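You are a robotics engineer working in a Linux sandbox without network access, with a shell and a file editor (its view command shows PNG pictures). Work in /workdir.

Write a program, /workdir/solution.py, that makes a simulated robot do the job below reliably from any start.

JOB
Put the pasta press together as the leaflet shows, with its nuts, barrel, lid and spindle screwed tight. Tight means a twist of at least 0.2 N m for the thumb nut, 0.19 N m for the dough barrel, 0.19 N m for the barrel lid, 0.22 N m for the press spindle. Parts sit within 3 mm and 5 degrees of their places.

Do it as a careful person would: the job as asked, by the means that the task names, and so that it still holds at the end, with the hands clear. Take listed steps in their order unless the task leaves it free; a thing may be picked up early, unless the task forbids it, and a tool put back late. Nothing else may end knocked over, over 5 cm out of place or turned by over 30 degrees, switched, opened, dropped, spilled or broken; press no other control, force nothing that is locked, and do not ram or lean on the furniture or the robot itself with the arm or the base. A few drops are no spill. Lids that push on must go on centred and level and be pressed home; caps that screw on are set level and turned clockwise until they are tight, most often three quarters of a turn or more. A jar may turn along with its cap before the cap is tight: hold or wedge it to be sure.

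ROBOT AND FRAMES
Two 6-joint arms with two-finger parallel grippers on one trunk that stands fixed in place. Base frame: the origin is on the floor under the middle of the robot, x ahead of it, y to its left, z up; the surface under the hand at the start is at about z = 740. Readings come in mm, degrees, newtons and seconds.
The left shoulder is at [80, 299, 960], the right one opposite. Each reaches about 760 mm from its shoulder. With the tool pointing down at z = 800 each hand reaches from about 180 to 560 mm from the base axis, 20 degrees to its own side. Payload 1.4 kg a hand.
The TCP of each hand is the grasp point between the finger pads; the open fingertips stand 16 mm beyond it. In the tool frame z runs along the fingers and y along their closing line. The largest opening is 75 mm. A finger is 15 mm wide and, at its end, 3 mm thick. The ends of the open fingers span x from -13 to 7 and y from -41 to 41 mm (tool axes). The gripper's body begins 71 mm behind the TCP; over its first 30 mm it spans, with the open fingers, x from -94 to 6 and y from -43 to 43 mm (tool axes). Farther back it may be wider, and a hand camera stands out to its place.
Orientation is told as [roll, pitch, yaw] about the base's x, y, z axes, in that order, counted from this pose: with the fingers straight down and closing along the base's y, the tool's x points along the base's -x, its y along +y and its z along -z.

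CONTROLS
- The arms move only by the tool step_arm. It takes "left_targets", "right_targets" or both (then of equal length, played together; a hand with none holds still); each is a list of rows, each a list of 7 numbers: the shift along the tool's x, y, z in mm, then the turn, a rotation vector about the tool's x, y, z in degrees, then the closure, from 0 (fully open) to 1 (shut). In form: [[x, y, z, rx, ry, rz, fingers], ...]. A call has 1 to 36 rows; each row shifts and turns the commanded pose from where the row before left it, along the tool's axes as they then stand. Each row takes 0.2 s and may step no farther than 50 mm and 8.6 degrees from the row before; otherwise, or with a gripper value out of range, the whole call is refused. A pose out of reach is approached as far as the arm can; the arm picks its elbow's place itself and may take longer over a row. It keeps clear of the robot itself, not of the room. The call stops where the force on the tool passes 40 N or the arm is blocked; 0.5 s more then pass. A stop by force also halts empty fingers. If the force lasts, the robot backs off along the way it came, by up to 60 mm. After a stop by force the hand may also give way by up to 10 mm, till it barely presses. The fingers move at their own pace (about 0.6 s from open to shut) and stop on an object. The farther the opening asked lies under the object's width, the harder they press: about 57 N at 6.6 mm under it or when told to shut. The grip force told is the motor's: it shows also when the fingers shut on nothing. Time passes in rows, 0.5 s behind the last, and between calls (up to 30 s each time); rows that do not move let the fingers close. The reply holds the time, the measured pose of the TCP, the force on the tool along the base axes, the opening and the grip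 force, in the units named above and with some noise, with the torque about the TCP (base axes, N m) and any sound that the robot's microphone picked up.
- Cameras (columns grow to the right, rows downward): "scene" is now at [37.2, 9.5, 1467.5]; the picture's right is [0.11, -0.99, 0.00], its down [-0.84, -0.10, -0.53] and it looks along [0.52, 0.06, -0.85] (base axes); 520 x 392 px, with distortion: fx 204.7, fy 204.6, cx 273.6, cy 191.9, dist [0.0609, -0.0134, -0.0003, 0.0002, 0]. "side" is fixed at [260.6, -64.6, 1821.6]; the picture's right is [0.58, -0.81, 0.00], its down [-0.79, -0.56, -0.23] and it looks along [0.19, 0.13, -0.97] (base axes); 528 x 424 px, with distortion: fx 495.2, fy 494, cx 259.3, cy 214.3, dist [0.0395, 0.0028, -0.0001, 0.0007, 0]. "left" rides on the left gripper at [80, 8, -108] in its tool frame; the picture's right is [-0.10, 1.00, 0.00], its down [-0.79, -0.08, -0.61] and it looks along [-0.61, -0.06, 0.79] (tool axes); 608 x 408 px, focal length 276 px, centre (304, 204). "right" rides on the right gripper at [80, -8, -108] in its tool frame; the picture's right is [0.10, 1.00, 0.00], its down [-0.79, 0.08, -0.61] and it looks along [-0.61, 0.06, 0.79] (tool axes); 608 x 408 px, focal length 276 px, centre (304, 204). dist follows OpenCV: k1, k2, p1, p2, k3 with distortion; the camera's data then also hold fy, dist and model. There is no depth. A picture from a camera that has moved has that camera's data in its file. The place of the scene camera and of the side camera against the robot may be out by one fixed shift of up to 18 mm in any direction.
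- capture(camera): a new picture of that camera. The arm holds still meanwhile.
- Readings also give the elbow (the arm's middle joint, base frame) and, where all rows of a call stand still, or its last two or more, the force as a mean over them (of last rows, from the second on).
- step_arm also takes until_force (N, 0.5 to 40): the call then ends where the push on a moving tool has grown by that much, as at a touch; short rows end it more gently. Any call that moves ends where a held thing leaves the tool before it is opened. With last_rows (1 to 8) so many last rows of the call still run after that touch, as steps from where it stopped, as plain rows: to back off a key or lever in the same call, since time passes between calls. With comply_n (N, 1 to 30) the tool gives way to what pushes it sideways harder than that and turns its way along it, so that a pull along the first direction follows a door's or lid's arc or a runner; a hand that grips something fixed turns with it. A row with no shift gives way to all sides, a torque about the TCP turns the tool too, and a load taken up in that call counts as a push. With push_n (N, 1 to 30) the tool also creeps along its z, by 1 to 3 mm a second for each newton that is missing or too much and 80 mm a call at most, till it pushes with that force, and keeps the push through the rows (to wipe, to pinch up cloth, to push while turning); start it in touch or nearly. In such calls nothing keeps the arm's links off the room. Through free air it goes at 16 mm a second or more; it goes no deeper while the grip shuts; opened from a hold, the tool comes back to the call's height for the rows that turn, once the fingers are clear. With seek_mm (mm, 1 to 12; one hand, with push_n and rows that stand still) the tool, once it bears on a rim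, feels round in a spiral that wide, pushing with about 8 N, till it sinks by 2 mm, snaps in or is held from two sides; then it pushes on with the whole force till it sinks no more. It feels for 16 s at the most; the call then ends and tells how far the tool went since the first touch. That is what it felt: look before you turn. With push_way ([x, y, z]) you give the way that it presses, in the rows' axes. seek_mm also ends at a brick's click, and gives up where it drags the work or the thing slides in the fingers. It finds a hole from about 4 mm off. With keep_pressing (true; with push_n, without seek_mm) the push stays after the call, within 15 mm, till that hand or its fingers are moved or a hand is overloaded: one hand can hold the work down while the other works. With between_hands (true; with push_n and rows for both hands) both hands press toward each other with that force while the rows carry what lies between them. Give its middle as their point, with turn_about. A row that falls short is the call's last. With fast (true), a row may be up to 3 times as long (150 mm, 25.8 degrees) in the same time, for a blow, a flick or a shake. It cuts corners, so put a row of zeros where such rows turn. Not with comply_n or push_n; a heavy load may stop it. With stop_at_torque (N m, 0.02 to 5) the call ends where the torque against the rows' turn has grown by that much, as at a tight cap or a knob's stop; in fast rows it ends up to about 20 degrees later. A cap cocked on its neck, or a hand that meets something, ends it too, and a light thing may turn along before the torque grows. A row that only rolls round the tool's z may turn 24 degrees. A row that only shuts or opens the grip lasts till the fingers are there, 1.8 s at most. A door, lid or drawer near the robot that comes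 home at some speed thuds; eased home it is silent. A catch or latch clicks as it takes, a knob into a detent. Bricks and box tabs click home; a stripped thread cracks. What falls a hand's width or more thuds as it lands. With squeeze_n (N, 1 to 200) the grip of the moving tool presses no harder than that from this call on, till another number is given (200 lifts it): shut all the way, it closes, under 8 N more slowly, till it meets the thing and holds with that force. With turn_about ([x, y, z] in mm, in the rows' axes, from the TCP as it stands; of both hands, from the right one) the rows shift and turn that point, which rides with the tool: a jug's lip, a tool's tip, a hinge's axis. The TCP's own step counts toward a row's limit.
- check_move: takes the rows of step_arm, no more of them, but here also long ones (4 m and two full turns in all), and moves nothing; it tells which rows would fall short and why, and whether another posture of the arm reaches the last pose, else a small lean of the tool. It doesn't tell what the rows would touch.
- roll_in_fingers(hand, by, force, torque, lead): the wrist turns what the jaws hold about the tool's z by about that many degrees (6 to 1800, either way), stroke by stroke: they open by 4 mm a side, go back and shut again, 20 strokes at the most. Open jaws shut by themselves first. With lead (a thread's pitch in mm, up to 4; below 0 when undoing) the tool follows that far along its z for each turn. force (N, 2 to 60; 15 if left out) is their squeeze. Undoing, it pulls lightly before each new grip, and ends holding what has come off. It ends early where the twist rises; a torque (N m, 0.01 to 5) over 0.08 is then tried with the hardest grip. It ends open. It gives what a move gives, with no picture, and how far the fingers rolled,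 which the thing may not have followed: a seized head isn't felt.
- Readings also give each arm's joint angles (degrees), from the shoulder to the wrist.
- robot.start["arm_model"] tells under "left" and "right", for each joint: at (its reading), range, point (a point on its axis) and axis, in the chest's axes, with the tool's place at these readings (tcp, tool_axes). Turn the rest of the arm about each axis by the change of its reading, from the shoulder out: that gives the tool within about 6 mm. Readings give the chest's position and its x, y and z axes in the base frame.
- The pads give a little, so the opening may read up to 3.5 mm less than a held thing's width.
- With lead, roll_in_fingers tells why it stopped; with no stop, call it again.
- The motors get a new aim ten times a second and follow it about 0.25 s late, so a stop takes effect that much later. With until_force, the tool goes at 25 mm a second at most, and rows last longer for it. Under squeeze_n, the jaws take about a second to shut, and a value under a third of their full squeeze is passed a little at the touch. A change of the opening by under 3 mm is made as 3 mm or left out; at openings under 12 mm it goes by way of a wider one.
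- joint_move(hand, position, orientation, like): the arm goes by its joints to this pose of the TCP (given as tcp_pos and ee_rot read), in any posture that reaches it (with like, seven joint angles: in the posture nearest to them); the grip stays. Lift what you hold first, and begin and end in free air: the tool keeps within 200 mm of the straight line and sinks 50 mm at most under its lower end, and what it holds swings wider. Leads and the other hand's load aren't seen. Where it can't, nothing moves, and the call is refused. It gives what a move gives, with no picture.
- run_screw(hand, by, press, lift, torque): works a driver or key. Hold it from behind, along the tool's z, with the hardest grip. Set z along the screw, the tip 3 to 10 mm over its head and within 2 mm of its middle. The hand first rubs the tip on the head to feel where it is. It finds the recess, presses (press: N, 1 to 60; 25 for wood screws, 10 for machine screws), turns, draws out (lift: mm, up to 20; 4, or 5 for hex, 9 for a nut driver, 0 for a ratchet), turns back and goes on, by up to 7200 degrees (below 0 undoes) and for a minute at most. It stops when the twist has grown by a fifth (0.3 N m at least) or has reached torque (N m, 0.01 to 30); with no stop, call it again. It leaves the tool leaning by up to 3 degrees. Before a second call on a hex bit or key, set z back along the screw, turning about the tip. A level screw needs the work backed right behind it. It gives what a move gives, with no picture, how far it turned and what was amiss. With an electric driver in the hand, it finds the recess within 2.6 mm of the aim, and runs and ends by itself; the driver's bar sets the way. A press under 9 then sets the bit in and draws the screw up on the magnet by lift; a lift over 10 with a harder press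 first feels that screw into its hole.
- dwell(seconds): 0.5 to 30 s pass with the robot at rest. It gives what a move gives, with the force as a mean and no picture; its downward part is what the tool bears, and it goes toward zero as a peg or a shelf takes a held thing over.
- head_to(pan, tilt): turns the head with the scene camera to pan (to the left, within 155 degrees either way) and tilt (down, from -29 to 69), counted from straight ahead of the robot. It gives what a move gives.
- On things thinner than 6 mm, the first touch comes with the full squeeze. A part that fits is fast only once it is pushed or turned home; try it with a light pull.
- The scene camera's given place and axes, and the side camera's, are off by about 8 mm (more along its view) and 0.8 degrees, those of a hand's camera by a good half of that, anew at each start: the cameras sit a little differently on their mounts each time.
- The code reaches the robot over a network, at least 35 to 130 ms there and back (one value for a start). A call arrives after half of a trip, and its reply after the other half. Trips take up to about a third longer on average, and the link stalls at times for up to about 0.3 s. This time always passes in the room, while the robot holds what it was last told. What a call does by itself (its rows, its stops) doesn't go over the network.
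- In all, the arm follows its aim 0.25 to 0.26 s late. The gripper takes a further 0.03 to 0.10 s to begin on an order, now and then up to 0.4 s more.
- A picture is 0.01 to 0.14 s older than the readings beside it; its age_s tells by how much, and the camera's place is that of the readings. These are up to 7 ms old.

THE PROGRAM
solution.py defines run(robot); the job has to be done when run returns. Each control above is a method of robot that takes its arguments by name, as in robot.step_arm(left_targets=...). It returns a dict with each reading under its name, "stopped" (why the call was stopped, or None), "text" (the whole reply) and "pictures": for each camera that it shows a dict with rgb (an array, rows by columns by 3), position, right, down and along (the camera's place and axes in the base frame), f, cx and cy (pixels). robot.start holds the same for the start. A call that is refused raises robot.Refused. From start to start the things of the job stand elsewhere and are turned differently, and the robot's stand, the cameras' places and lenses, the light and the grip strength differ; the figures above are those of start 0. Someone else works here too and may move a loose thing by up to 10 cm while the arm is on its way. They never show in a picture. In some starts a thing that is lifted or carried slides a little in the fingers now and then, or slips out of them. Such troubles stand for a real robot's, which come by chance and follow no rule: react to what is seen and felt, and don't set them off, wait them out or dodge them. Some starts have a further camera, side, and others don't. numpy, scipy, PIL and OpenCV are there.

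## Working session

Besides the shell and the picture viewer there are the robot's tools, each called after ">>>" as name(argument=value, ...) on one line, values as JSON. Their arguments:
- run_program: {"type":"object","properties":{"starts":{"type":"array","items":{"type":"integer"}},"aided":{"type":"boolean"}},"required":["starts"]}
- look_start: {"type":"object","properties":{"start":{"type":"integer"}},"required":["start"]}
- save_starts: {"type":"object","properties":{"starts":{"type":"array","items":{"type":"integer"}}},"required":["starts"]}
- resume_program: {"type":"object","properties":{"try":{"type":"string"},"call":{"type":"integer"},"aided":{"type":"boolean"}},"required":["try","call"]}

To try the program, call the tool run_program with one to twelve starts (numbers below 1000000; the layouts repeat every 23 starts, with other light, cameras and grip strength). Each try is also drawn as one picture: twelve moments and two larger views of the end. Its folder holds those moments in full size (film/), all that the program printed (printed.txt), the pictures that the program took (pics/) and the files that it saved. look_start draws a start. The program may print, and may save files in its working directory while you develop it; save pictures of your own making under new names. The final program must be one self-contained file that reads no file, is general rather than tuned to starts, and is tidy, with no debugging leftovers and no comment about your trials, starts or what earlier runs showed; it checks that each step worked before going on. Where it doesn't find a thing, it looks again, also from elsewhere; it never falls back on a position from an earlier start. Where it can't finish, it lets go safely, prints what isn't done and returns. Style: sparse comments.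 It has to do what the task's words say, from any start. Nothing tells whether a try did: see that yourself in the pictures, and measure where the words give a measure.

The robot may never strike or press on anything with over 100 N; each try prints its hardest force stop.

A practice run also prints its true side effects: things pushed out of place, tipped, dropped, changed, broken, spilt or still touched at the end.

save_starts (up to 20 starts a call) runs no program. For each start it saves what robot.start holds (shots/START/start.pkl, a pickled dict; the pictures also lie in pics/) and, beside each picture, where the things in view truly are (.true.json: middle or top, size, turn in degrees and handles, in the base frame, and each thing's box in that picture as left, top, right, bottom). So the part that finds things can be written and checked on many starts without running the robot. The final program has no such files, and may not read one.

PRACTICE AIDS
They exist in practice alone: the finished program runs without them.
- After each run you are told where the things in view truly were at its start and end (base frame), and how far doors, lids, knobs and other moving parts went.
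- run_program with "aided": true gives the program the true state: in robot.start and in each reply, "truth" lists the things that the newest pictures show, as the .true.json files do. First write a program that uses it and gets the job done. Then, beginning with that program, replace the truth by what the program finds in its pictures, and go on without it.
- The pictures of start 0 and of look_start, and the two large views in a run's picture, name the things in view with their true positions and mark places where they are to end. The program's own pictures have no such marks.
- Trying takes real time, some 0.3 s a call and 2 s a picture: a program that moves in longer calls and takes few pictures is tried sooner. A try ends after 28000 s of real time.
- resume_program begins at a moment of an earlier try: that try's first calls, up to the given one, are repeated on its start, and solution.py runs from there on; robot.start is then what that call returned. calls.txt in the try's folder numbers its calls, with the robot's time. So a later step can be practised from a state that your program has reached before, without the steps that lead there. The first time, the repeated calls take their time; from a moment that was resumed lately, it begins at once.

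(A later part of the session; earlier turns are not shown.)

```bash
cd /workdir/dev; cat src/e_arm.py
```

```text
# ---------------------------------------------------------------- clearance

@cache
def gripper_balls(gap):
    """Balls (x, y, z, radius) in the tool frame that fill the fingers, the gripper's body and the camera."""
    balls = []
    for z in (14.5, 9, 3, -4, -12, -21, -31, -42, -54):
        radius = np.interp(-z, [-15, 16, 53], [1.5, 3.2, 11.5])
        far = np.interp(-z, [-16.5, 2, 48, 64], [-3, -18, -48, -58])
        count = int((8 - far) / max(1.6 * radius, 6)) + 2
        balls += [(x, s * (gap / 2 + radius), z, radius)
                  for x in np.linspace(far + radius, 8 - radius, count) for s in (1, -1)]
    wide = max(gap / 2 + 24, 45) - 16
    balls += [(x, y, z, 17) for x in (-8, -32, -56, -79) for y in np.linspace(-wide, wide, 5) for z in (-80, -98)]
    balls += [(-44, 0, z, 42) for z in (-125, -160)] + [(20, 0, -115, 18), (48, 0, -120, 22), (86, 0, -116, 36)]
    return np.array(balls)


def part_balls(shape, T):
    rims = [np.c_[circle(outer, int(np.clip(outer / 1.5, 6, 24))) + [x, y], np.zeros(int(np.clip(outer / 1.5, 6, 24)))]
            + [0, 0, z] for x, y, _, outer, foot, top in shape.tubes for z in (foot, top)]
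    points = apply(T, np.vstack(rims))
    return np.c_[points, np.zeros(len(points))]


BODY = (-9840, 0, 0, 10000, 0, 861)  # the robot's own stand, as one wide tube


def obstacles(world, but=()):
    """The things that are not held, as upright tubes in the base frame."""
    tubes = [BODY] + world.strangers
    for thing in world.things:
        if thing.known and thing not in but and thing.parent not in (1, -1):
            T = world.pose(thing)
            tubes += [(*apply(T, [x, y, 0])[:2], inner, outer, T[2, 3] + foot, T[2, 3] + top)
                      for x, y, inner, outer, foot, top in thing.shape.tubes]
    return np.array(tubes).reshape(-1, 6)


def clearance(balls, tubes):
    low, high = balls[:, :3].min(0) - 50, balls[:, :3].max(0) + 50
    tubes = tubes[(tubes[:, :2] + tubes[:, 3:4] > low[:2]).all(1) & (tubes[:, :2] - tubes[:, 3:4] < high[:2]).all(1)]
    balls = balls[balls[:, 2] - balls[:, 3] < tubes[:, 5].max(initial=0) + 30]
    if not len(balls):
        return 999.0
    r = norm(balls[:, None, :2] - tubes[:, :2], axis=2)
    across = np.maximum(r - tubes[:, 3], np.where(tubes[:, 2] > 0, tubes[:, 2] - r, -999))
    along = np.maximum(tubes[:, 4] - balls[:, 2:3], balls[:, 2:3] - tubes[:, 5])
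    apart = np.hypot(np.maximum(across, 0), np.maximum(along, 0)) + np.minimum(np.maximum(across, along), 0)
    return (apart - balls[:, 3:]).min()


def between(A, B, share):
    return frame(turn(share * turn_of(B[:3, :3] @ A[:3, :3].T)) @ A[:3, :3], (1 - share) * A[:3, 3] + share * B[:3, 3])


def raised(T, by):
    return shift(0, 0, by) @ T


def backed(T, by):
    return T @ shift(0, 0, -by)


def spun(T, axis, angle):
    """The frame T turned clockwise about an upright axis."""
    return shift(*axis[:2], 0) @ frame(rz(-angle)) @ shift(*-axis[:2], 0) @ T


# ---------------------------------------------------------------- moving an arm

class Arm:
    """Moves one arm in true coordinates and works against its joints' friction."""
    PULSE_GAIN = np.array([.6, .75, .6, .55, .45, .5])
    TRAIL = np.array([.3, 1.3, 1.05, 1.4, 1.05, .95])  # how far a moving joint trails its command
    GIVE = np.array([0, .025, .07, .31, .31, .31])  # degrees for each N mm of load per degree
    WEIGHTS = dict(plate=3.5, nut=.5, die=1.5, barrel=2.5, lid=.8, spindle=1.5, dish=.5, piston=.4, leg=.1)

    def __init__(self, rig, name):
        self.rig, self.world, self.name, self.side = rig, rig.world, name, SIDES[name]
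        self.breakaway = np.array([1.05, 2.3, 1.7, 1.8, 1.55, 1.4])  # the pulse that just moves a resting joint
        self.opening, self.held, self.hold = 75.0, None, None
        self.q = self.aim = self.gap = self.force = self.moment = self.squeeze = None

    def read(self, reply):
        R = Rotation.from_euler("xyz", reply[self.name + "_ee_rot"], degrees=True).as_matrix() @ DOWN
        q = inverse(self.side, frame(R, reply[self.name + "_tcp_pos"]))
        if q is None or q[2] < BEND + 8:
            j = reply[self.name + "_joint angles"]
            q = np.array([-self.side * j[0], j[1], j[3], j[4], self.side * (90 - j[5]), -self.side * j[6]])
        self.q, self.gap, self.squeeze = q, reply[self.name + "_finger_gap"], reply[self.name + "_gripper_force"]
        self.force, self.moment = np.array(reply[self.name + "_force"]), np.array(reply[self.name + "_moment"])
        if self.aim is None:
            self.aim = q

    def tool(self):
        return self.world.tool(self.side, self.q, self.q - self.aim)

    def joints(self, T, lag=np.zeros(6), rounds=3):
        """The readings at which the tool truly is at T; None out of reach."""
        near = T @ inv(self.tool()) @ forward(self.side, self.q)
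        for _ in range(rounds):
            q = inverse(self.side, near)
            if q is None:
                return None
            near = near @ inv(self.world.tool(self.side, q, lag)) @ T
        return inverse(self.side, near)

    def holding(self, q):
        """The command at which the joints rest at q."""
        if self.held:
            middle = apply(self.world.local(self.held), UP * self.held.shape.height / 2)
            q = q + self.GIVE * self.WEIGHTS[self.held.kind] * self.rates(middle, q)[2]
        return q - [0, .3, .15, 0, 0, 0]

    @staticmethod
    def drag(q):
        """The shoulder's friction grows as the arm stretches out."""
        return np.eye(6)[1] * 1.1 * (levers(q)[0] - .7)

    def balls(self, q, T, gap, load=None):
        elbow, first, second, nominal = links(self.side, q)
        own = gripper_balls(round(gap))
        limb = [first + k * (elbow - first) for k in (0, .2, .4, .7)] + [second]
        balls = [np.c_[apply(T, own[:, :3]), own[:, 3]], np.c_[apply(T @ inv(nominal), limb), np.full(5, 48)]]
        if load:
            balls.append(part_balls(load.shape, T @ self.world.local(load)))
        return np.vstack(balls)

    def row_count(self, start, end, most=7.8):
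        D = inv(forward(self.side, start)) @ forward(self.side, end)
        return int(max(norm(D[:3, 3]) / 44, norm(turn_of(D[:3, :3])) / most, abs(end - start).max() / most)) + 1

    def send(self, aims, opening=None, **options):
        """Plays joint aims, a row each unless they lie too far apart. Returns why it stopped, if it did.

        A new opening is set first, with the arm at rest."""
        rows = []
        for i, aim in enumerate(aims if opening is None else [self.holding(self.q)] * 2 + list(aims)):
            if i == 1 and opening is not None:
                self.opening = opening
            aim = np.clip(aim, LOWEST - 1.7, HIGHEST + 1.7)
            count = self.row_count(self.aim, aim, 20 if options.get("fast") else 7.8)
            for q in np.linspace(self.aim, aim, count + 1)[1:]:
                D, self.aim = inv(forward(self.side, self.aim)) @ forward(self.side, q), q
                rows.append([*map(float, D[:3, 3]), *map(float, turn_of(D[:3, :3])), 1 - self.opening / 75])
        for i in range(0, len(rows), 36):
            reply = self.rig.call("step_arm", **{self.name + "_targets": rows[i:i + 36]}, **options)
            stopped = reply["stopped"] or ("out of reach" in reply["text"] and "out of reach")
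            if stopped:
                TRACE("send stopped", [line for line in reply["text"].splitlines() if "reach" in line], self.force, self.moment)
                self.sync()
                return stopped
        return None

    def sync(self):
        """Makes the commanded pose known again; any stop resets it, for both arms."""
        self.aim = np.clip(self.q, LOWEST, HIGHEST)
        T = forward(self.side, self.aim)
        angles = Rotation.from_matrix(T[:3, :3] @ DOWN).as_euler("xyz", degrees=True)
        self.rig.call("joint_move", hand=self.name, position=T[:3, 3].tolist(), orientation=angles.tolist())

    def follow(self, path, **options):
        """Goes through joint readings, each joint led by as much as it trails. Tells if the twist stopped it."""
        for _ in range(2):
            aims, at, ways = [], self.q, np.zeros(6)
            for q in path:
                ways = np.where(abs(q - at) > .04, np.sign(q - at), ways)
                aims.append(self.holding(q) + ways * (self.TRAIL + self.drag(q)))
                at = q
            stopped = self.send(aims + aims[-1:], **options)
            if not stopped or "stop_at_torque" in options and "torque" in stopped:
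                return bool(stopped)
            if stopped != "out of reach":
                break
            path = path[np.argmin([norm(q - self.q) for q in path]):]
        raise Setback(f"the {self.name} arm was stopped: {stopped}")

    def line(self, start, goal, step):
        D = inv(start) @ goal
        count = int(max(norm(D[:3, 3]) / step, norm(turn_of(D[:3, :3])) / 7)) + 1
        return [self.near(between(start, goal, k / count)) for k in range(1, count + 1)]

    def arc(self, start, axis, angle, step):
        """Joint readings that turn the tool clockwise about an upright axis, beginning gently."""
        angles = np.cumsum(np.minimum(5 * np.arange(1, 40), step))
        angles = np.sign(angle) * np.r_[angles[angles < abs(angle) - 2], abs(angle)]
        return [self.near(spun(start, axis, a)) for a in angles]

    def glide(self, goal, step=15):
        self.follow(self.line(self.tool(), goal, step))

    def near(self, T):
        """Joint readings for T or, out of reach, for a pose drawn in and leaning forward."""
        out = rz(heading(T[:3, 3] - shoulder(self.side)))
        for k in range(25):
            q = self.joints(frame(out @ ry(-2 * k) @ out.T @ T[:3, :3], T[:3, 3] - 4 * k * out[:, 0]), rounds=2)
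            if spare(q) > 0:
                return q
        raise Setback("no posture comes near the goal")

    def travel(self, goal):
        """Goes up, across and down to the goal, clear of all that is known."""
        def column(T, top):
            count = int(np.ceil((top - T[2, 3]) / 30))
            return [self.near(raised(T, by)) for by in np.linspace(0, top - T[2, 3], count + 1)]

        start, tubes, best = self.tool(), obstacles(self.world), None
        for rise in (0, 25, 50, 80, 110, 145, 180, 220):
            top = min(max(start[2, 3], goal[2, 3]) + rise, 1060)
            up, down = column(start, max(top, start[2, 3])), column(goal, max(top, goal[2, 3]))[::-1]
            way = norm(forward(self.side, up[-1])[:3, 3] - forward(self.side, down[0])[:3, 3])
            count = int(max(way / 14, abs(up[-1] - down[0]).max() / 4)) + 1
            room = min(clearance(self.balls(q, self.world.tool(self.side, q, np.zeros(6)),
                                            max(self.gap, self.opening), self.held), tubes)
                       for q in np.linspace(up[-1], down[0], count + 1))
            if best is None or room > best[0]:
                best = room, up[1:] + list(np.linspace(up[-1], down[0], count // 3 + 2)[1:]) + down[1:]
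            if room > 20 or (room > 3 and way < 15 and count < 3):
                break
        self.follow(best[1])

    def rates(self, point, q):
        """How a point on the tool and the tool's axes move with each joint."""
        T = forward(self.side, q)
        moved = [forward(self.side, q + .1 * unit) for unit in np.eye(6)]
        return np.array([np.r_[apply(M, point) - apply(T, point), turn_of(M[:3, :3] @ T[:3, :3].T)] for M in moved]).T * 10

    def pulse(self, change):
        """Moves joints by a fraction of a degree with a one-row pulse, and leaves them at rest."""
        before, wanted = self.q, abs(change) > .05
        size = np.sign(change) * wanted * (self.breakaway + self.drag(before) + np.minimum(abs(change) / self.PULSE_GAIN, 3))
        rest = self.holding(before)
        aims = [rest + size, rest + change * wanted]
        if self.row_count(self.aim, aims[0]) + self.row_count(*aims) > 2:
            aims = [rest]
            for joints in ([1, 1, 0, 0, 0, 0], [0, 0, 1, 0, 1, 0], [0, 0, 0, 1, 0, 1]):
                aims += [aims[-1] + size * joints, aims[-1] + change * wanted * joints]
        if self.send(aims) not in (None, "out of reach"):
            raise Setback(f"the {self.name} arm was stopped")
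        excess = ((self.q - before) * np.sign(change) - abs(change)) / (abs(change) + .25)
        self.breakaway = np.clip(self.breakaway - .3 * wanted * np.clip(excess, -1, 1), .8, 3)

    def settle(self, goal, point=(0, 0, 0), across=1.0, along=1.5, twist=3.0, tilt=1.2, tries=7, dip=0):
        """Brings a point on the tool to where it is with the tool at goal, or so that a dip will."""
        limits = np.array([across, across, along, tilt, tilt, twist])
        for _ in range(tries):
            T, J = self.tool(), self.rates(point, self.q)
            error = np.r_[apply(goal, point) - apply(T, point), turn_of(goal[:3, :3] @ T[:3, :3].T)]
            if dip:
                error[:2] -= J[:2, 1] * error[2] / J[2, 1]
                error[2:] -= J[2:, 1] * -dip / J[2, 1]
            TRACE("settle", error)
            if max(norm(error[:2]) / across, *(abs(error[2:]) / limits[2:])) < 1:
                return True
            weighted, effort = J / limits[:, None], np.diag([3, 1.5, 1.8, .8, .5, .5]) ** 2
            change = np.linalg.solve(weighted.T @ weighted + effort / max(1, norm(error / limits) / 3) ** 2,
                                     weighted.T @ (error / limits))
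            if abs(change).max() > 1.5:
                self.follow([self.q + change])
            else:
                self.pulse(change)
        return False

    def dip(self, depth):
        """Lowers the tool by the shoulder joint alone; the other joints rest in their friction."""
        change = np.eye(6)[1] * -depth / self.rates((0, 0, 0), self.q)[2, 1]
        self.follow(np.linspace(self.q, self.q + change, int(abs(depth) / 3) + 2)[1:])

    def relax(self):
        """Takes the command back to where the arm stands."""
        self.send([self.holding(self.q)] * 2)

    def grip(self, opening):
        self.send([], opening)

    def look(self):
        shot = self.rig.call("capture", camera=self.name)["pictures"][self.name]
        return Picture(shot, self.side, self.q, self.q - self.aim, self.gap)


class Rig:
    def __init__(self, robot):
        self.robot, self.world = robot, World()
        self.arms = [Arm(self, name) for name in SIDES]
        for arm in self.arms:
            arm.read(robot.start)

    def call(self, control, **arguments):
        try:
            reply = getattr(self.robot, control)(**arguments)
        except self.robot.Refused as refusal:
            raise Setback(f"{control} was refused: {refusal}") from refusal
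        if "left_tcp_pos" in reply:
            for arm in self.arms:
                arm.read(reply)
        return reply
```

```bash
cd /workdir/dev; cat src/f_plans.py
```

```text
# ---------------------------------------------------------------- planning

PINCH = np.array([-1.0, 0, 7])  # the middle of the pads' ends, in the tool frame

# For each part: the height at which it is pinched, its width there, the opening to come with, the heights of its
# foot over the table where it meets its place and where it sits, and how far the hand leads it in.
Part = namedtuple("Part", "pinch width opening mouth seat guided")
PARTS = dict(base=Part(48, 8, 34, 0, 0, 0), dish=Part(20, 3.6, 22, 17, 14, 3), leg=Part(48, 21.8, 44, 95, 14, 81),
             plate=Part(19, 51, 72, 95, 74, 21), nut=Part(13.5, 26.6, 48, 95, 82, 0), die=Part(19.5, 43, 64, 92, 82, 8),
             barrel=Part(58, 57.6, 75, 92, 82, 0), piston=Part(37, 14, 36, 159, 100, 38),
             lid=Part(13, 58, 75, 159, 149, 0), spindle=Part(48, 26, 48, 171, 142, 18))
# For each thread: its pitch and length, how far the hand turns to either side, and how far it rises to turn back.
Thread = namedtuple("Thread", "pitch length sweep lift")
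THREADS = dict(nut=Thread(1.25, 7.5, 104, 0), barrel=Thread(2, 5, 104, 0), lid=Thread(2, 5, 104, 0),
               spindle=Thread(1.5, 11, 90, 16))
TURNED_IN = ("nut", "barrel", "lid")  # these find their threads only while they turn
TILTS = (0, 10, 20, 30, 40)

# wall tells on which side of the fingers the middle of the dish lies.
Grip = namedtuple("Grip", "yaw tilt wall")
Move = namedtuple("Move", "cost arm thing take put target")


def grip_frame(kind, foot, grip):
    """The tool's frame when it pinches an upright part."""
    R, point = pointing(grip.yaw, grip.tilt), foot + PARTS[kind].pinch * UP
    if grip.wall:
        R, point = R @ rx(-11 * grip.wall), point - 46.9 * grip.wall * R[:, 1]
    return frame(R, point - R @ PINCH)


def ease(arm, frames, gap, tubes):
    """The cost of standing at these tool frames, from the posture and the room left; inf if it cannot be."""
    cost, room = 0, 99
    for T in frames:
        q = arm.joints(T, rounds=1)
        if spare(q) < 1:
            return np.inf
        balls = arm.balls(q, T, gap)
        room = min(room, clearance(balls, tubes), 3 * (balls[:, 2] - balls[:, 3] - TABLE).min() + 5)
        cost = max(cost, 1 - ramp(spare(q), 0, 14) + (q[5] / 150) ** 2 + (q[4] / 50) ** 2)
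    return cost + 4 * (1 - ramp(room, 0, 14)) ** 2 if room > 1 else np.inf


def yaws_at(arm, point):
    return heading(point - shoulder(arm.side)) + np.arange(-96, 97, 12)


def plan_takes(arm, thing, tilts):
    """For each way of holding a thing, the grips that take it, as (cost, grip), the best first."""
    world, kind = arm.world, thing.kind
    T, tubes = world.pose(thing), obstacles(world, [thing])
    if kind == "spindle":
        tubes = np.vstack([tubes, obstacles(world, [t for t in world.things if t is not thing])[-4:]])

    def cost(grip):
        G = grip_frame(kind, T[:3, 3], grip)
        askew = abs(wrap(grip.yaw - heading(T[:, 0]), 180)) / 18 if kind == "spindle" else 0
        return (askew ** 4 + (abs(grip.tilt - 10) / 28) ** 2
                + ease(arm, [G, backed(G, 25), backed(G, 55)], PARTS[kind].opening, tubes))

    for tilt, wall in product(tilts, (1, -1) if kind == "dish" else (0,)):
        yield sorted((cost(grip), grip) for grip in (Grip(yaw, tilt, wall) for yaw in yaws_at(arm, T[:3, 3])))


def plan_move(arm, thing, targets, holds):
    """The best way for an arm to set a thing at one of the target frames, given the ways to take it."""
    world, kind, part = arm.world, thing.kind, PARTS[thing.kind]
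    tubes, best = obstacles(world, [thing]), Move(np.inf, arm, thing, None, None, targets[0])

    def put_cost(grip, target, fitted):
        foot = target[:3, 3] + UP * fitted * max(part.mouth - part.seat - 9, 0)
        G = grip_frame(kind, foot, grip)
        frames = [G, raised(G, 14)] + [backed(G, 35)] * (grip.tilt > 0)
        if fitted and kind in TURNED_IN:
            frames.append(grip_frame(kind, foot + 8 * UP, grip._replace(yaw=heading(foot - shoulder(arm.side)))))
        return ease(arm, frames, part.width + 10, tubes)

    for takes, target in product(holds, targets):
        fitted = target[2, 3] > TABLE + 1
        if kind == "plate":
            pairs = [(cost, take, take.yaw + heading(target[:, 0]) - take_yaw(arm, thing, take) + k)
                     for cost, take in takes for k in (0, 120, 240)]
        else:
            pairs = [(*takes[0], yaw) for yaw in yaws_at(arm, target[:3, 3])[-3 * (fitted and kind in TURNED_IN):]]
        for cost, take, yaw in pairs:
            put = take._replace(yaw=yaw)
            if cost < best.cost and (cost := cost + put_cost(put, target, fitted)) < best.cost:
                best = Move(cost, arm, thing, take, put, target)
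    return best


def take_yaw(arm, thing, take):
    """The heading of a thing at the moment when it is taken."""
    T = arm.world.pose(thing)
    return heading((grip_frame(thing.kind, UP, take) @ T if thing is arm.held else T)[:, 0])


def trail(middle, rod, goal):
    """The ways of a rod and of the base's middle when that rod is pulled straight till the middle is at goal."""
    end = rod + goal - middle
    for _ in range(4):
        rods, tail, middles = np.linspace(rod, end, 13), rod + (middle - rod) * 1.9, []
        for p in rods:
            tail = p + (tail - p) * norm(middle - rod) * 1.9 / norm(tail - p)
            middles.append(p + (tail - p) / 1.9)
        end = end + goal - middles[-1]
    return rods, np.array(middles)


def map_cells():
    return MAP_CORNER + CELL * np.dstack(np.mgrid[:MAP_SIZE[0], :MAP_SIZE[1]])


def cell_of(xy):
    return tuple(np.clip(np.round((xy - MAP_CORNER) / CELL).astype(int), 0, np.subtract(MAP_SIZE, 1)).T)


def free_table(world, pics):
    """For each cell of the map, how far the table round it bears nothing but known things."""
    wood = sum(pic.from_above(np.uint8(pic.colour("wood") > 128) * pic.clear, TABLE) for pic in pics)
    seen = sum(pic.from_above(pic.clear, TABLE) for pic in pics)
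    free, cells = wood > np.maximum(.25 * seen, .5), map_cells()
    for thing in world.things:
        if thing.known:
            free |= norm(cells - world.pose(thing)[:2, 3], axis=2) < thing.shape.radius + 10 + .4 * thing.shape.height
    free = cv2.morphologyEx(np.uint8(free), cv2.MORPH_CLOSE, np.ones((5, 5)))
    taken = (free == 0) & (seen > .5) & (cells[..., 0] > 260)
    world.strangers = [(*xy, 0, 8, TABLE, TABLE + 50) for xy in cells[::6, ::6][
        (taken & (cv2.dilate(free, np.ones((13, 13))) > 0))[::6, ::6]]]
    return CELL * cv2.distanceTransform(np.pad(free, 1), cv2.DIST_L2, 5)[1:-1, 1:-1]


def reach(side, xy):
    return norm(xy - shoulder(side)[:2], axis=-1)


def loose_things(world):
    return [t for t in world.things if t.known and t.parent is None and t.kind != "base"]


def gaps_to(world, thing, points):
    """How far each point of the table lies from a thing's outline."""
    T = world.pose(thing)
    return np.min([norm(points - apply(T, [x, y, 0])[:2], axis=-1) - r for x, y, _, r, _, _ in thing.shape.tubes], 0)


def corridor(world, site):
    """Where the base's middle may pass on its way to the site."""
    B = world.pose(world.one("base"))
    rod = max(apply(B, np.c_[RODS, np.zeros(3)])[:, :2], key=lambda p: (p - B[:2, 3]) @ (site - B[:2, 3]))
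    return np.vstack([np.linspace(B[:2, 3], site, 13), trail(B[:2, 3], rod, site)[1]])


def in_the_way(world, way, margin=14, margin_at_end=24):
    def blocks(gaps):
        return gaps.min() < min(DISC.radius + margin, gaps[0] - 2) or gaps[-1] < DISC.radius + margin_at_end
    return [t for t in loose_things(world) if blocks(gaps_to(world, t, way))]


def plan_site(world, free):
    """Where to bring the base so that both arms can work over it with the fingers straight down."""
    middle = world.pose(world.one("base"))[:2, 3]

    def cost(site):
        way, far = corridor(world, site), [reach(side, site) for side in (1, -1)]
        if free[cell_of(way)].min() < min(DISC.radius + 10, free[cell_of(middle)] - 3):
            return np.inf
        return (sum(dict(holder=50, spindle=6).get(t.kind, 1) for t in in_the_way(world, way))
                + max(min(far) - 368, 0) / 5 + min(max(max(far) - 400, 0) / 12, 8) + norm(site - middle) / 150)

    sites = np.mgrid[290:440:10, -300:301:10].reshape(2, -1).T.astype(float)
    return min((site for site in sites if 320 < min(reach(1, site), reach(-1, site)) < 380), key=cost)


def spare_spots(world, free, thing, near, sides, way=None):
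    """Bare spots on the table for a thing, the best first; the arms on these sides are to reach them."""
    spots = np.mgrid[200:620:15, -620:540:15].reshape(2, -1).T.astype(float)
    room = np.min([free[cell_of(spots)] + 10] + [gaps_to(world, t, spots) for t in world.things
                                                 if t.known and t.parent is None and t is not thing], 0)
    press = world.pose(world.one("base"))[None, :2, 3] if way is None else way
    room = np.minimum(room, norm(spots[:, None] - press, axis=2).min(1) - DISC.radius - 25) - thing.shape.radius
    cost = 5 * (1 - ramp(room, 10, 65)) ** 2 + norm(spots - near, axis=1) / 400
    cost += sum(np.maximum(abs(reach(side, spots) - 370) - 60, 0) / 35 for side in sides)
    return [spots[i] for i in np.argsort(cost) if room[i] > 20]


def plan_haul(arms, site):
    """The best next pull at one of the base's rods: (cost, arm, grip, the rod's way)."""
    world = arms[0].world
    base = world.one("base")
    B, tubes, best = world.pose(base), obstacles(world, [base]), (np.inf, None, None, None)
    middle, rods = B[:2, 3], apply(B, np.c_[RODS, np.zeros(3)])
    left = norm(site - middle)
    lead = np.r_[(site - middle) * 60 / left, 0]  # the soft arm is commanded this far ahead
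    for short, (i, rod) in product([k for k in (0, 15, 30, 50, 80, 120, 170) if k < .7 * left], enumerate(rods)):
        if (rod[:2] - middle) @ (site - middle) < 15 * left and left - short > 70:
            continue
        way, middles = trail(middle, rod[:2], site + (middle - site) * short / left)
        if in_the_way(world, middles, 6, 6) or abs(norm(middles[-1] - site) - short) > 5:
            continue
        way, swerve = np.c_[way, np.full(len(way), rod[2])], norm(middles - np.linspace(*middles[[0, -1]], 13), axis=1).max()
        others = np.vstack([tubes] + [[*p[:2], 0, 4, TABLE, TABLE + 95] for p in np.delete(rods, i, 0)])
        for arm, tilt, aside in product(arms, (5, 15, 25, 33, 40), range(-45, 46, 15)):
            grip = Grip(heading(way[6] - shoulder(arm.side)) + aside, tilt, 0)
            G, cost = grip_frame("base", rod, grip), (short > 0) + short / 80 + (tilt / 40) ** 2 + swerve / 20
            for frames, gap, near in (([G, backed(G, 30), backed(G, 60)], 34, others),
                                      ([grip_frame("base", p, grip) for p in way[3::3]], 30, tubes),
                                      ([grip_frame("base", way[-1] + lead, grip)], 8, np.array([BODY]))):
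                cost += ease(arm, frames, gap, near) if cost < best[0] else 0
            best = min(best, (cost, arm, grip, way), key=lambda plan: plan[0])
    return best
```

```bash
cd /workdir/dev; cat src/g_hands.py
```

```text
# ---------------------------------------------------------------- looking, taking and putting

# Poses from which the left hand looks over the table: x, y, z, yaw, tilt. The right hand mirrors them.
SURVEY = [(290, 380, 1000, 5, 0), (400, 400, 980, -70, 12), (440, 400, 990, 15, 12), (530, 280, 990, 0, 28),
          (470, 110, 990, -10, 24), (400, 120, 970, 45, 10), (270, 170, 1000, 10, 0), (330, 150, 1000, -35, 0),
          (280, 110, 990, -80, 0)]
PARK = (230, 500, 1000, 45, 0)
GAZE = np.array([-.61, 0, .79])  # where the camera looks, past the TCP


def station(side, x, y, z, yaw, tilt):
    return frame(pointing(side * yaw, tilt), [x, side * y, z])


def levelled(T):
    return frame(rz(heading(T[:, 0])), T[:3, 3])


def seen(thing):
    return (thing.match or 0) >= .5


class Hands(Rig):
    def __init__(self, robot):
        super().__init__(robot)
        self.free = self.active = self.busy = None
        self.rounds = 0

    def use(self, arm):
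        """Parks the other arm."""
        if arm is not self.active:
            if self.active:
                self.active.travel(station(self.active.side, *PARK))
            self.active = arm
            arm.sync()

    def look(self, arm):
        pic = arm.look()
        self.world.observe(pic)
        SHOW(self, pic)
        return pic

    def survey(self):
        """Looks over the whole table, each time from other places, and finds what is not known."""
        world, pics = self.world, []
        change = np.array([-15, 20, 0, 12, 3]) * (0, 1, -1)[self.rounds % 3]
        self.rounds += 1
        for arm in self.arms:
            self.use(arm)
            arm.opening = 75
            for pose in SURVEY + [PARK]:
                arm.travel(station(arm.side, *(pose + change)))
                pics.append(arm.look() if self.free is None else self.look(arm))
        if self.free is None:
            calibrate(world, pics)
            if world.one("base").known:
                self.free = free_table(world, pics)
        else:
            self.pick_out(pics)

    def pick_out(self, pics):
        world = self.world
        missing = [t for t in world.things if not t.known]
        locate(world, pics, 2)
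        found = [t for t in missing if t.known]
        for pic in pics if found else ():
            world.observe(pic)
        world.strangers = [s for s in world.strangers if all(gaps_to(world, t, np.array(s[:2])) > 30 for t in found)]
        TRACE("picked out", [(t.kind, t.known and self.world.pose(t)[:2, 3]) for t in missing])

    def views(self, arm, point, distance):
        """Pictures of a point from several sides."""
        self.use(arm)
        arm.opening, tubes = 75, obstacles(self.world)
        for aside in (0, -40, 40, -80, 80):
            R = pointing(heading(point - shoulder(arm.side)) + aside)
            T = frame(R, point - distance * R @ GAZE)
            if reach(arm.side, T[:2, 3]) > 215:
                q = arm.near(T)
                if clearance(arm.balls(q, self.world.tool(arm.side, q, np.zeros(6)), 75), tubes) > 12:
                    arm.travel(T)
                    yield self.look(arm)

    def nearest_arm(self, point):
        return min(self.arms, key=lambda arm: reach(arm.side, point[:2]) - 90 * (arm is self.active))

    def inspect(self, thing):
        """Measures anew how a part sits on the press; tells whether it is seen there."""
        top = apply(self.world.pose(thing), UP * thing.shape.height)
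        self.world.loosen(thing, [1, 1, 3, 2, 2, 4 * (thing.shape.period > 0)])
        for _ in self.views(self.nearest_arm(top), top, 60 + .5 * (TABLE + 160 - top[2])):
            if seen(thing):
                return True
        return False

    def refind(self, thing):
        """Looks for a thing round where it was, then all over the table."""
        last, pics = np.r_[self.world.pose(thing)[:2, 3], TABLE], []
        thing.known = False
        for pic in self.views(self.nearest_arm(last), last, 285):
            pics.append(pic)
            if len(pics) > 1:
                self.pick_out(pics)
            if thing.known:
                return
        self.survey()

    def sight(self, arm, thing, spread=0):
        """Looks at a thing from where the arm stands."""
        self.world.loosen(thing, [spread, spread, 0, 0, 0, spread * (thing.shape.period > 0)])
        self.look(arm)
        if not seen(thing):
            raise Setback(f"the {thing.kind} is not where it was")

    def come_to(self, arm, thing, grip, foot=(0, 0, 0), far=55):
        """Brings the open fingers round a thing."""
        def goal():
            return grip_frame(thing.kind, apply(self.world.pose(thing), foot), grip)

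        self.use(arm)
        self.busy, arm.opening = thing, PARTS[thing.kind].opening
        arm.travel(backed(goal(), far))
        self.sight(arm, thing, 2)
        arm.glide(backed(goal(), far / 2))
        self.sight(arm, thing)
        arm.settle(backed(goal(), far / 2), PINCH, across=3, along=6, twist=5, tilt=2.5, tries=4)
        arm.glide(goal(), step=8)
        arm.settle(goal(), PINCH, across=2, along=2.5, twist=4, tilt=1.5, tries=4)
        self.sight(arm, thing)
        arm.settle(goal(), PINCH, across=1.2, along=1.5, twist=4)

    @staticmethod
    def grips(arm, kind):
        return max(PARTS[kind].width - 4.5, 1) < arm.gap < PARTS[kind].width + 3

    def take(self, move):
        world, arm, thing, grip = self.world, move.arm, move.thing, move.take
        self.come_to(arm, thing, grip)
        L = inv(arm.tool()) @ world.pose(thing)
        TRACE("take", thing.kind, "pinch at", apply(L, [0, 0, PARTS[thing.kind].pinch]), "lean", turn_of(L[:3, :3] @ (inv(grip_frame(thing.kind, UP, grip)) @ levelled(world.pose(thing)))[:3, :3].T))
        arm.grip(0)
        TRACE("gap", arm.gap, arm.squeeze)
        if not self.grips(arm, thing.kind):
            raise Setback(f"the {thing.kind} is not between the fingers")
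        spot = PARTS[thing.kind].pinch * UP - 46.9 * grip.wall * inv(L)[:3, 1] * [1, 1, 0]
        L = shift(0, -apply(L, spot)[1], 0) @ L
        world.place(thing, L, [2, 1, 1.5, 3, 2, 2] if grip.wall else [.7, .6, .5, 1.5, 1.2, 1.5], arm.side)
        arm.held, arm.hold = thing, grip
        arm.follow([arm.near(raised(arm.tool(), by)) for by in (8, 20, 35)])
        self.check_hold(arm)

    def check_hold(self, arm):
        """Makes sure that the thing is still held, and finds where it lies in the fingers."""
        world, thing = self.world, arm.held
        if arm.gap < max(PARTS[thing.kind].width - 6, 1):
            raise Setback(f"the {thing.kind} slipped out")
        world.loosen(thing, [.3, .1, .3, .3, .8, .3])
        pic = self.look(arm)
        for size in (1, 2.5):
            if (thing.match or 0) < .6:
                TRACE("SLID?", thing.match)
                world.loosen(thing, size * np.array([2, .3, 3, 1, 5, 2]))
                world.observe(pic)
        TRACE("held", thing.match, world.local(thing)[:3, 3], turn_of(world.local(thing)[:3, :3] @ thing.axes.T), arm.gap, "truth", TRUTH(thing.kind))
        if not seen(thing):
            raise Setback(f"the {thing.kind} is not seen in the fingers")

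    def carrying(self, move, target):
        """The tool's frame that has the held thing upright at the target."""
        L = self.world.local(move.thing)
        yaw = heading((grip_frame(move.thing.kind, UP, move.put) @ L)[:, 0])
        if move.thing.kind == "plate":
            yaw += wrap(heading(target[:, 0]) - yaw, 120)
        return frame(rz(yaw), target[:3, 3]) @ inv(L)

    def let_go(self, arm):
        """Opens the fingers; returns the thing's last frame."""
        thing, arm.held = arm.held, None
        T = arm.tool() @ self.world.local(thing)
        self.world.stand(thing, T[:2, 3], heading(T[:, 0]), 1.5)
        arm.relax()
        arm.grip(min(PARTS[thing.kind].width + 16, 75))
        return T

    def withdraw(self, arm, by=50):
        start = arm.tool()
        arm.follow([arm.near(backed(raised(start, .3 * k), k)) for k in np.linspace(0, by, int(by / 12) + 1)[1:]])

    def set_down(self, move):
        arm, thing = move.arm, move.thing
        arm.travel(raised(self.carrying(move, move.target), 25))
        self.check_hold(arm)
        goal = raised(self.carrying(move, move.target), 5)
        arm.glide(goal, step=8)
        arm.settle(goal, self.world.local(thing)[:3, 3], across=6, along=3, twist=15)
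        arm.dip((arm.tool() @ self.world.local(thing))[2, 3] - TABLE + 2)
        TRACE("set down", (arm.tool() @ self.world.local(thing))[:3, 3], lean(arm.tool() @ self.world.local(thing)))
        self.let_go(arm)
        self.withdraw(arm)
        self.sight(arm, thing)

    def plan_aside(self, arm, thing, holds, sides=(), way=None):
        """A move to a bare spot that this arm and the arms on these sides reach."""
        T = arm.tool() @ self.world.local(thing) if thing is arm.held else self.world.pose(thing)
        best = Move(np.inf, arm, thing, None, None, None)
        for rank, spot in enumerate(spare_spots(self.world, self.free, thing, T[:2, 3], {arm.side, *sides}, way)[:20:4]):
            move = plan_move(arm, thing, [standing(spot, heading(T[:, 0]))], holds)
            cost = move.cost + .2 * rank + sum(max(reach(side, spot) - 430, 0) / 30 for side in sides)
            if cost < best.cost:
                best = move._replace(cost=cost)
            if best.cost < 2 + .4 * rank:
                break
        return best

    def set_aside(self, thing, sides=(), way=None):
        move = min((self.plan_aside(arm, thing, list(plan_takes(arm, thing, TILTS)), sides, way) for arm in self.arms),
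                   key=lambda m: m.cost)
        TRACE("ASIDE", thing.kind, move.cost, move.arm.name, move.take, move.put, None if move.target is None else move.target[:2, 3])
        if move.cost == np.inf:
            raise Setback(f"there is no way to move the {thing.kind}")
        self.take(move)
        self.set_down(move)

    def free_hand(self):
        """Sets down what the working hand holds and draws it back."""
        arm = self.active
        thing = arm.held
        arm.sync()
        if thing and arm.gap > max(PARTS[thing.kind].width - 8, 1):
            move = self.plan_aside(arm, thing, [[(0, arm.hold)]])
            if move.cost == np.inf:
                raise Setback(f"there is no place for the {thing.kind}")
            self.set_down(move)
            return
        if thing:
            self.let_go(arm)
        elif arm.opening < arm.gap + 5 < 75:
            arm.grip(min(arm.gap + 18, 75))
        if arm.tool()[2, 3] < 985:
            self.withdraw(arm, 60)

    def haul(self, site):
        """Pulls the base toward the site by one of its rods."""
        world, base = self.world, self.world.one("base")
        cost, arm, grip, way = plan_haul(self.arms, site)
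        if cost == np.inf:
            raise Setback("no rod of the base can be reached")
        TRACE("HAUL", cost, arm.name, grip, way[0], way[-1])
        foot = apply(inv(world.pose(base)), way[0])
        self.come_to(arm, base, grip, foot, 62)
        arm.grip(0)
        if not self.grips(arm, "base"):
            raise Setback("the rod is not between the fingers")
        goal, start, lag = grip_frame("base", way[-1], grip), arm.tool(), np.zeros(6)
        for q in arm.line(start, goal, 18) + [arm.near(goal)] * 4:
            if (goal - arm.tool())[:2, 3] @ (goal - start)[:2, 3] < 5 * norm((goal - start)[:2, 3]):
                break
            if arm.send(np.linspace(arm.aim, q + lag, 4)[1:]):
                break
            lag = np.clip(arm.aim - arm.q, -12, 12)
        TRACE("hauled", arm.tool()[:3, 3], goal[:3, 3], lag, arm.force)
        arm.relax()
        B, end = world.pose(base), apply(arm.tool(), PINCH)[:2]
        world.stand(base, B[:2, 3] + end - way[0, :2], heading(B[:, 0]), 0)
        arm.grip(30)
        self.withdraw(arm, 65)
        pic = arm.look()
        pic.prepare(*world.cameras(pic, world.x))
        score, xy, yaw = max((verdict(world, [(pic, {})], base.shape, end - (rz(yaw) @ foot)[:2], yaw, 2)
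                              for yaw in heading(B[:, 0]) + np.arange(-80, 81, 2)), key=lambda v: v[0])
        TRACE("base now", score, xy, yaw, TRUTH("base"))
        world.stand(base, xy, yaw, 2, 2)
        world.observe(pic)
        self.sight(arm, base)

    def bring_base(self):
        """Clears a way for the base and pulls it to where both arms can work over it."""
        world = self.world
        site = plan_site(world, self.free)
        TRACE("SITE", site, [t.kind for t in in_the_way(world, corridor(world, site))])
        for _ in range(14):
            if norm(world.pose(world.one("base"))[:2, 3] - site) < 12:
                return
            way = corridor(world, site)
            blockers = [t for t in in_the_way(world, way) if t.kind in PARTS]
            if blockers:
                self.set_aside(min(blockers, key=lambda t: world.pose(t)[0, 3]), way=way)
            else:
                self.haul(site)
            CHECKPOINT(self, "bring_base")
        raise Setback("the base does not come to its site")
```

```bash
cd /workdir/dev; cat src/h_job.py
```

```text
# ---------------------------------------------------------------- the job

ORDER = ["dish"] + ["leg"] * 3 + ["plate"] + ["nut"] * 3 + ["die", "barrel", "piston", "lid", "spindle"]
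TIGHT = .65  # N m as read, with up to a third of it lost in the wrist's friction


class Job(Hands):
    def seat(self, kind, rod):
        """The frame of a part that is in its place."""
        world = self.world
        T = world.pose(world.one("base")) @ shift(*(RODS[rod] if kind in ("leg", "nut") else (0, 0)), PARTS[kind].seat)
        under = dict(die="plate", barrel="plate", piston="barrel", lid="barrel", spindle="lid").get(kind)
        if under:
            T[:2, 3] = world.pose(world.one(under))[:2, 3]
        return T

    def within(self, thing, height):
        """Whether a part stands upright in its place, or up to some height over it."""
        T = self.world.pose(thing)
        off = T[:3, 3] - self.seat(thing.kind, thing.rod)[:3, 3]
        return norm(off[:2]) < 2.8 and -3 < off[2] < height + 2.3 and lean(T) < 4.5

    def fix(self, thing, yaw=0, height=0):
        """Notes that a part is on the press."""
        base = self.world.one("base")
        T = frame(rz(yaw), self.seat(thing.kind, thing.rod)[:3, 3] + height * UP)
        self.world.place(thing, inv(self.world.pose(base)) @ T, [.4, .4, .5, .2, .2, 3 * (thing.shape.period > 0)], base)

    def plan(self, things):
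        """The easiest move of one of these like parts to a place that is free."""
        kind, moves = things[0].kind, []
        rods = sorted(set(range(World.COUNTS[kind])) - {t.rod for t in self.world.all(kind) if t.fitted})
        seats = [self.seat(kind, rod) for rod in rods]
        for arm, thing in product(self.arms, things):
            move = plan_move(arm, thing, seats, plan_takes(arm, thing, TILTS[:1] if kind in TURNED_IN else TILTS))
            moves.append(move._replace(cost=move.cost + .3 * (arm is not self.active)))
        move = min(moves, key=lambda m: (m.cost, self.world.pose(m.thing)[0, 3]))
        move.thing.rod = next(rod for rod, seat in zip(rods, seats) if seat is move.target)
        return move

    def over(self, move, height):
        """The tool's frame that has the held part's foot at a height over the mouth of its place."""
        thing, part = move.thing, PARTS[move.thing.kind]
        return self.carrying(move, raised(self.seat(thing.kind, thing.rod), part.mouth - part.seat + height))

    def foot(self, move):
        """Where the held part's foot is, seen from the mouth of its place."""
        thing, part = move.thing, PARTS[move.thing.kind]
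        mouth = self.seat(thing.kind, thing.rod)[:3, 3] + UP * (part.mouth - part.seat)
        return (move.arm.tool() @ self.world.local(thing))[:3, 3] - mouth

    def line_up(self, move, offset):
        arm, thing = move.arm, move.thing
        for count in range(4):
            self.check_hold(arm)
            q = arm.q
            if arm.settle(shift(*offset, 0) @ self.over(move, 0), self.world.local(thing)[:3, 3], across=.9, along=2.5,
                          twist=.7 if thing.kind == "plate" else 12, dip=5) and (count or q is arm.q):
                return

    def enter(self, move):
        """Lowers the held part into the mouth of its place; if it lands on the rim, tries round about."""
        world, arm, thing = self.world, move.arm, move.thing
        base = world.one("base")
        arm.travel(self.over(move, 22))
        world.loosen(base, [.5, .5, 0, 0, 0, .3])
        self.check_hold(arm)
        if base.match is not None and base.match < .4:
            self.busy = base
            raise Setback("the base is not where it was")
        for offset in [(0, 0), (0, 0), *circle(2, 6)[[0, 3, 1, 4, 2, 5]]]:
            arm.glide(self.over(move, 6), step=8)
            self.line_up(move, offset)
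            before = self.foot(move)
            arm.dip(before[2] + 8)
            TRACE("peck", thing.kind, offset, before, self.foot(move), "lean", lean(arm.tool() @ world.local(thing)), arm.aim - arm.q)
            if thing.kind == "dish":
                return
            if thing.kind in TURNED_IN:
                self.stroke(arm, thing, self.over(move, -11), 16)
                self.check_hold(arm)
            elif self.foot(move)[2] > -5:
                arm.dip(12)
            TRACE("then", self.foot(move))
            if self.foot(move)[2] < -4.8:
                return
            if thing.kind in TURNED_IN:
                arm.glide(raised(arm.tool(), 10))
                arm.travel(self.over(move, 10))
        raise Setback(f"the {thing.kind} does not go in")

    def slide_home(self, move):
        arm, part = move.arm, PARTS[move.thing.kind]
        while (depth := -self.foot(move)[2]) < part.guided - 3:
            arm.glide(self.over(move, -min(depth + 20, part.guided)), step=7)
            TRACE("slide", self.foot(move), arm.aim - arm.q)
            if -self.foot(move)[2] < depth + 2:
                break
        if part.guided == part.mouth - part.seat:
            arm.dip(np.clip(self.foot(move)[2] + part.guided + 3, 2, 12))
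            TRACE("home", self.foot(move), arm.aim - arm.q)

    def insert(self, things):
        """Takes one of these like parts and sets it in its place, or on its thread."""
        move = self.plan(things)
        arm, thing = move.arm, move.thing
        if move.cost > (4.5 if thing.kind in TURNED_IN else 8):
            self.set_aside(thing, [min((1, -1), key=lambda side: reach(side, move.target[:2, 3]))])
            move = self.plan([thing])
            arm = move.arm
        TRACE("INSERT", thing.kind, thing.rod, move.cost, arm.name, move.take, move.put)
        if move.cost == np.inf:
            raise Setback(f"there is no way to put the {thing.kind} in")
        self.take(move)
        self.enter(move)
        height = THREADS[thing.kind].length if thing.kind in THREADS else 0
        if thing.kind in TURNED_IN:
            arm.held = None
            self.fix(thing, 0, height - 1)
        else:
            self.slide_home(move)
            self.fix(thing, heading(self.let_go(arm)[:, 0]), height)
            self.withdraw(arm, 30 if height else 50)
        return thing

    def stroke(self, arm, thing, start, step):
        """Grips a part and turns it as far as the wrist goes; tells whether it got tight."""
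        axis = self.seat(thing.kind, thing.rod)[:3, 3]
        out = heading(axis - shoulder(arm.side))
        for _ in range(4):
            left = wrap(heading(-arm.tool()[:, 0]) - out) + THREADS[thing.kind].sweep
            start = spun(start, axis, wrap(heading(-start[:, 0]) - heading(-arm.tool()[:, 0])))
            stopped = left > 4 and arm.follow(arm.arc(start, axis, left, step), opening=0 if arm.opening else None,
                                              fast=True, stop_at_torque=.22)
            TRACE("stroke", apply(arm.tool(), PINCH) - axis, arm.q[5], arm.aim - arm.q, arm.moment, arm.gap)
            if left > 4 and not self.grips(arm, thing.kind):
                raise Setback(f"the fingers missed the {thing.kind}")
            if not stopped:
                break
            if self.tighten(arm, axis):
                return True
        return False

    @staticmethod
    def tighten(arm, axis):
        """Turns on in small steps; tells whether the twist rose well over what is asked."""
        start = arm.tool()
        for angle in range(3, 36, 2):
            if arm.q[5] > HIGHEST[5] - 8:
                break
            arm.follow([arm.near(spun(start, axis, angle))])
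            TRACE("tighten", angle, arm.aim - arm.q, arm.moment, arm.gap)
            if arm.moment[2] > TIGHT:
                return True
            if arm.moment[2] < .27 and angle > 6:
                break
        return False

    def come_over(self, thing):
        """Brings the upright fingers round a part that sits on its thread."""
        kind, T, plans = thing.kind, self.world.pose(thing), []
        for arm in self.arms:
            out = heading(T[:3, 3] - shoulder(arm.side))
            grip = Grip(out + (wrap(heading(T[:, 0]) - out - 10, 180) + 10 if kind == "spindle" else 90), 0, 0)
            room = spare(arm.joints(grip_frame(kind, T[:3, 3], grip._replace(yaw=out))))
            plans.append((min(room, 6) + (arm is self.active), arm, grip))
        _, arm, grip = max(plans, key=lambda plan: plan[0])
        self.come_to(arm, thing, grip, far=36)

    def screw(self, thing):
        """Turns a part that sits on its thread, stroke by stroke, till it is tight."""
        world, kind, thread = self.world, thing.kind, THREADS[thing.kind]
        if self.active.opening:
            self.come_over(thing)
        arm, seat, bias = self.active, self.seat(kind, thing.rod)[:3, 3], np.zeros(3)
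        out, advance = heading(seat - shoulder(arm.side)), thread.pitch * thread.sweep / 180

        def height():
            return world.pose(thing)[2, 3] - seat[2]

        def start():
            return grip_frame(kind, seat + height() * UP, Grip(out + thread.sweep, 0, 0))

        for count in range(int(thread.length / advance) + 8):
            if not arm.opening:
                back = wrap(heading(-arm.tool()[:, 0]) - out) - thread.sweep
                end = shift(*bias) @ start()
                first = raised(spun(end, seat, -back), thread.lift)
                path = arm.arc(first, seat, back, 16)
                if thread.lift:
                    path = [arm.near(first)] * 2 + path + [path[-1], arm.near(end)]
                arm.follow(path, opening=PARTS[kind].opening, fast=True)
                bias = np.clip(bias - .6 * (arm.tool() - start())[:3, 3], -6, 6)
                TRACE("back", count, height(), (arm.tool() - start())[:3, 3], arm.q[5])
                if count % 4 == 0:
                    world.loosen(thing, [0, 0, 1.5, 0, 0, 0])
                    self.look(arm)
                    TRACE("   seen", height(), "truth", TRUTH(kind))
                arm.settle(start(), PINCH, across=3.5, along=2.5, twist=8, tilt=2.5, tries=4)
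            if self.stroke(arm, thing, start(), 16 if height() > 1.6 else 8):
                arm.relax()
                arm.grip(PARTS[kind].opening)
                self.fix(thing, heading(arm.tool()[:, 0]))
                self.withdraw(arm, 40)
                return
            self.fix(thing, heading(arm.tool()[:, 0]), max(height() - advance, 0))
        raise Setback(f"the {kind} does not get tight")

    def put_in(self, kind):
        """Puts the next part of a kind in its place, from wherever it is, and checks that it sits."""
        world = self.world
        things = [t for t in world.all(kind) if t.known and not t.fitted]
        if not things:
            self.survey()
            raise Setback(f"a {kind} was not found")
        thing = next((t for t in things if t.parent), None)
        if not (thing and self.within(thing, THREADS[kind].length if kind in THREADS else 0)):
            thing = self.insert([thing] if thing else things)
        CHECKPOINT(self, "inserted")
        if kind in THREADS:
            self.screw(thing)
        world.loosen(thing, [.7, .7, 2, 1.5, 1.5, 0])
        self.look(self.active)
        TRACE("CHECK", kind, thing.match, world.local(thing)[:3, 3], lean(world.local(thing)), "truth", TRUTH(kind), TRUTH("base"))
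        if not ((seen(thing) or self.inspect(thing)) and self.within(thing, 0)):
            raise Setback(f"the {kind} does not sit right")
        if kind not in ("plate", "dish"):
            self.fix(thing, heading(world.pose(thing)[:, 0]))
        thing.fitted = True
        TRACE("FITTED", kind, thing.match, world.local(thing)[:3, 3], "truth", TRUTH(kind), TRUTH("base"))
        CHECKPOINT(self, kind)

    def refind(self, thing):
        """A part that was last near its place is first looked for there."""
        if thing.kind in ORDER:
            T = self.world.pose(thing)
            off = T[:3, 3] - self.seat(thing.kind, thing.rod)[:3, 3]
            if norm(off[:2]) < 15:
                length = THREADS[thing.kind].length if thing.kind in THREADS else 0
                self.fix(thing, heading(T[:, 0]), np.clip(off[2], 0, length) if thing.parent else length)
                if self.inspect(thing):
                    return
        super().refind(thing)

    def find_all(self):
        self.survey()
        missing = {t.kind for t in self.world.things if not t.known and t.kind in PARTS}
        TRACE("FOUND", [(t.kind, self.world.pose(t)[:2, 3].round()) for t in self.world.things if t.known])
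        if missing:
            raise Setback("not found: " + ", ".join(sorted(missing)))

    def persist(self, step, *arguments):
        """Does a step; after a setback it frees the hand, finds the part again and tries anew."""
        for attempt in range(7):
            try:
                if attempt:
                    thing, self.busy = self.busy, None
                    self.free_hand()
                    if thing and not thing.fitted:
                        self.refind(thing)
                return step(*arguments)
            except Setback as setback:
                print("Setback:", setback)
                TRACE("SETBACK", setback)
        raise Setback("too many setbacks")

    def assemble(self):
        for arm in self.arms:
            arm.sync()
            arm.follow([inverse(arm.side, station(arm.side, *PARK))])
        self.persist(self.find_all)
        CHECKPOINT(self, "surveyed")
        self.persist(self.bring_base)
        for kind in ORDER:
            self.persist(self.put_in, kind)

    def retire(self):
        """Leaves the hands empty and clear."""
        for _ in range(3):
            try:
                if self.active:
                    self.free_hand()
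                    self.active.travel(station(self.active.side, *PARK))
                return
            except Setback as setback:
                print("Setback:", setback)


def run(robot):
    job = Job(robot)
    try:
        job.assemble()
    except Setback as setback:
        print("Stopping:", setback)
    finally:
        job.retire()
        left = [t.kind for t in job.world.things if t.kind in ORDER and not t.fitted]
        print("Not done: " + ", ".join(left) if left else "The pasta press is put together.")
```

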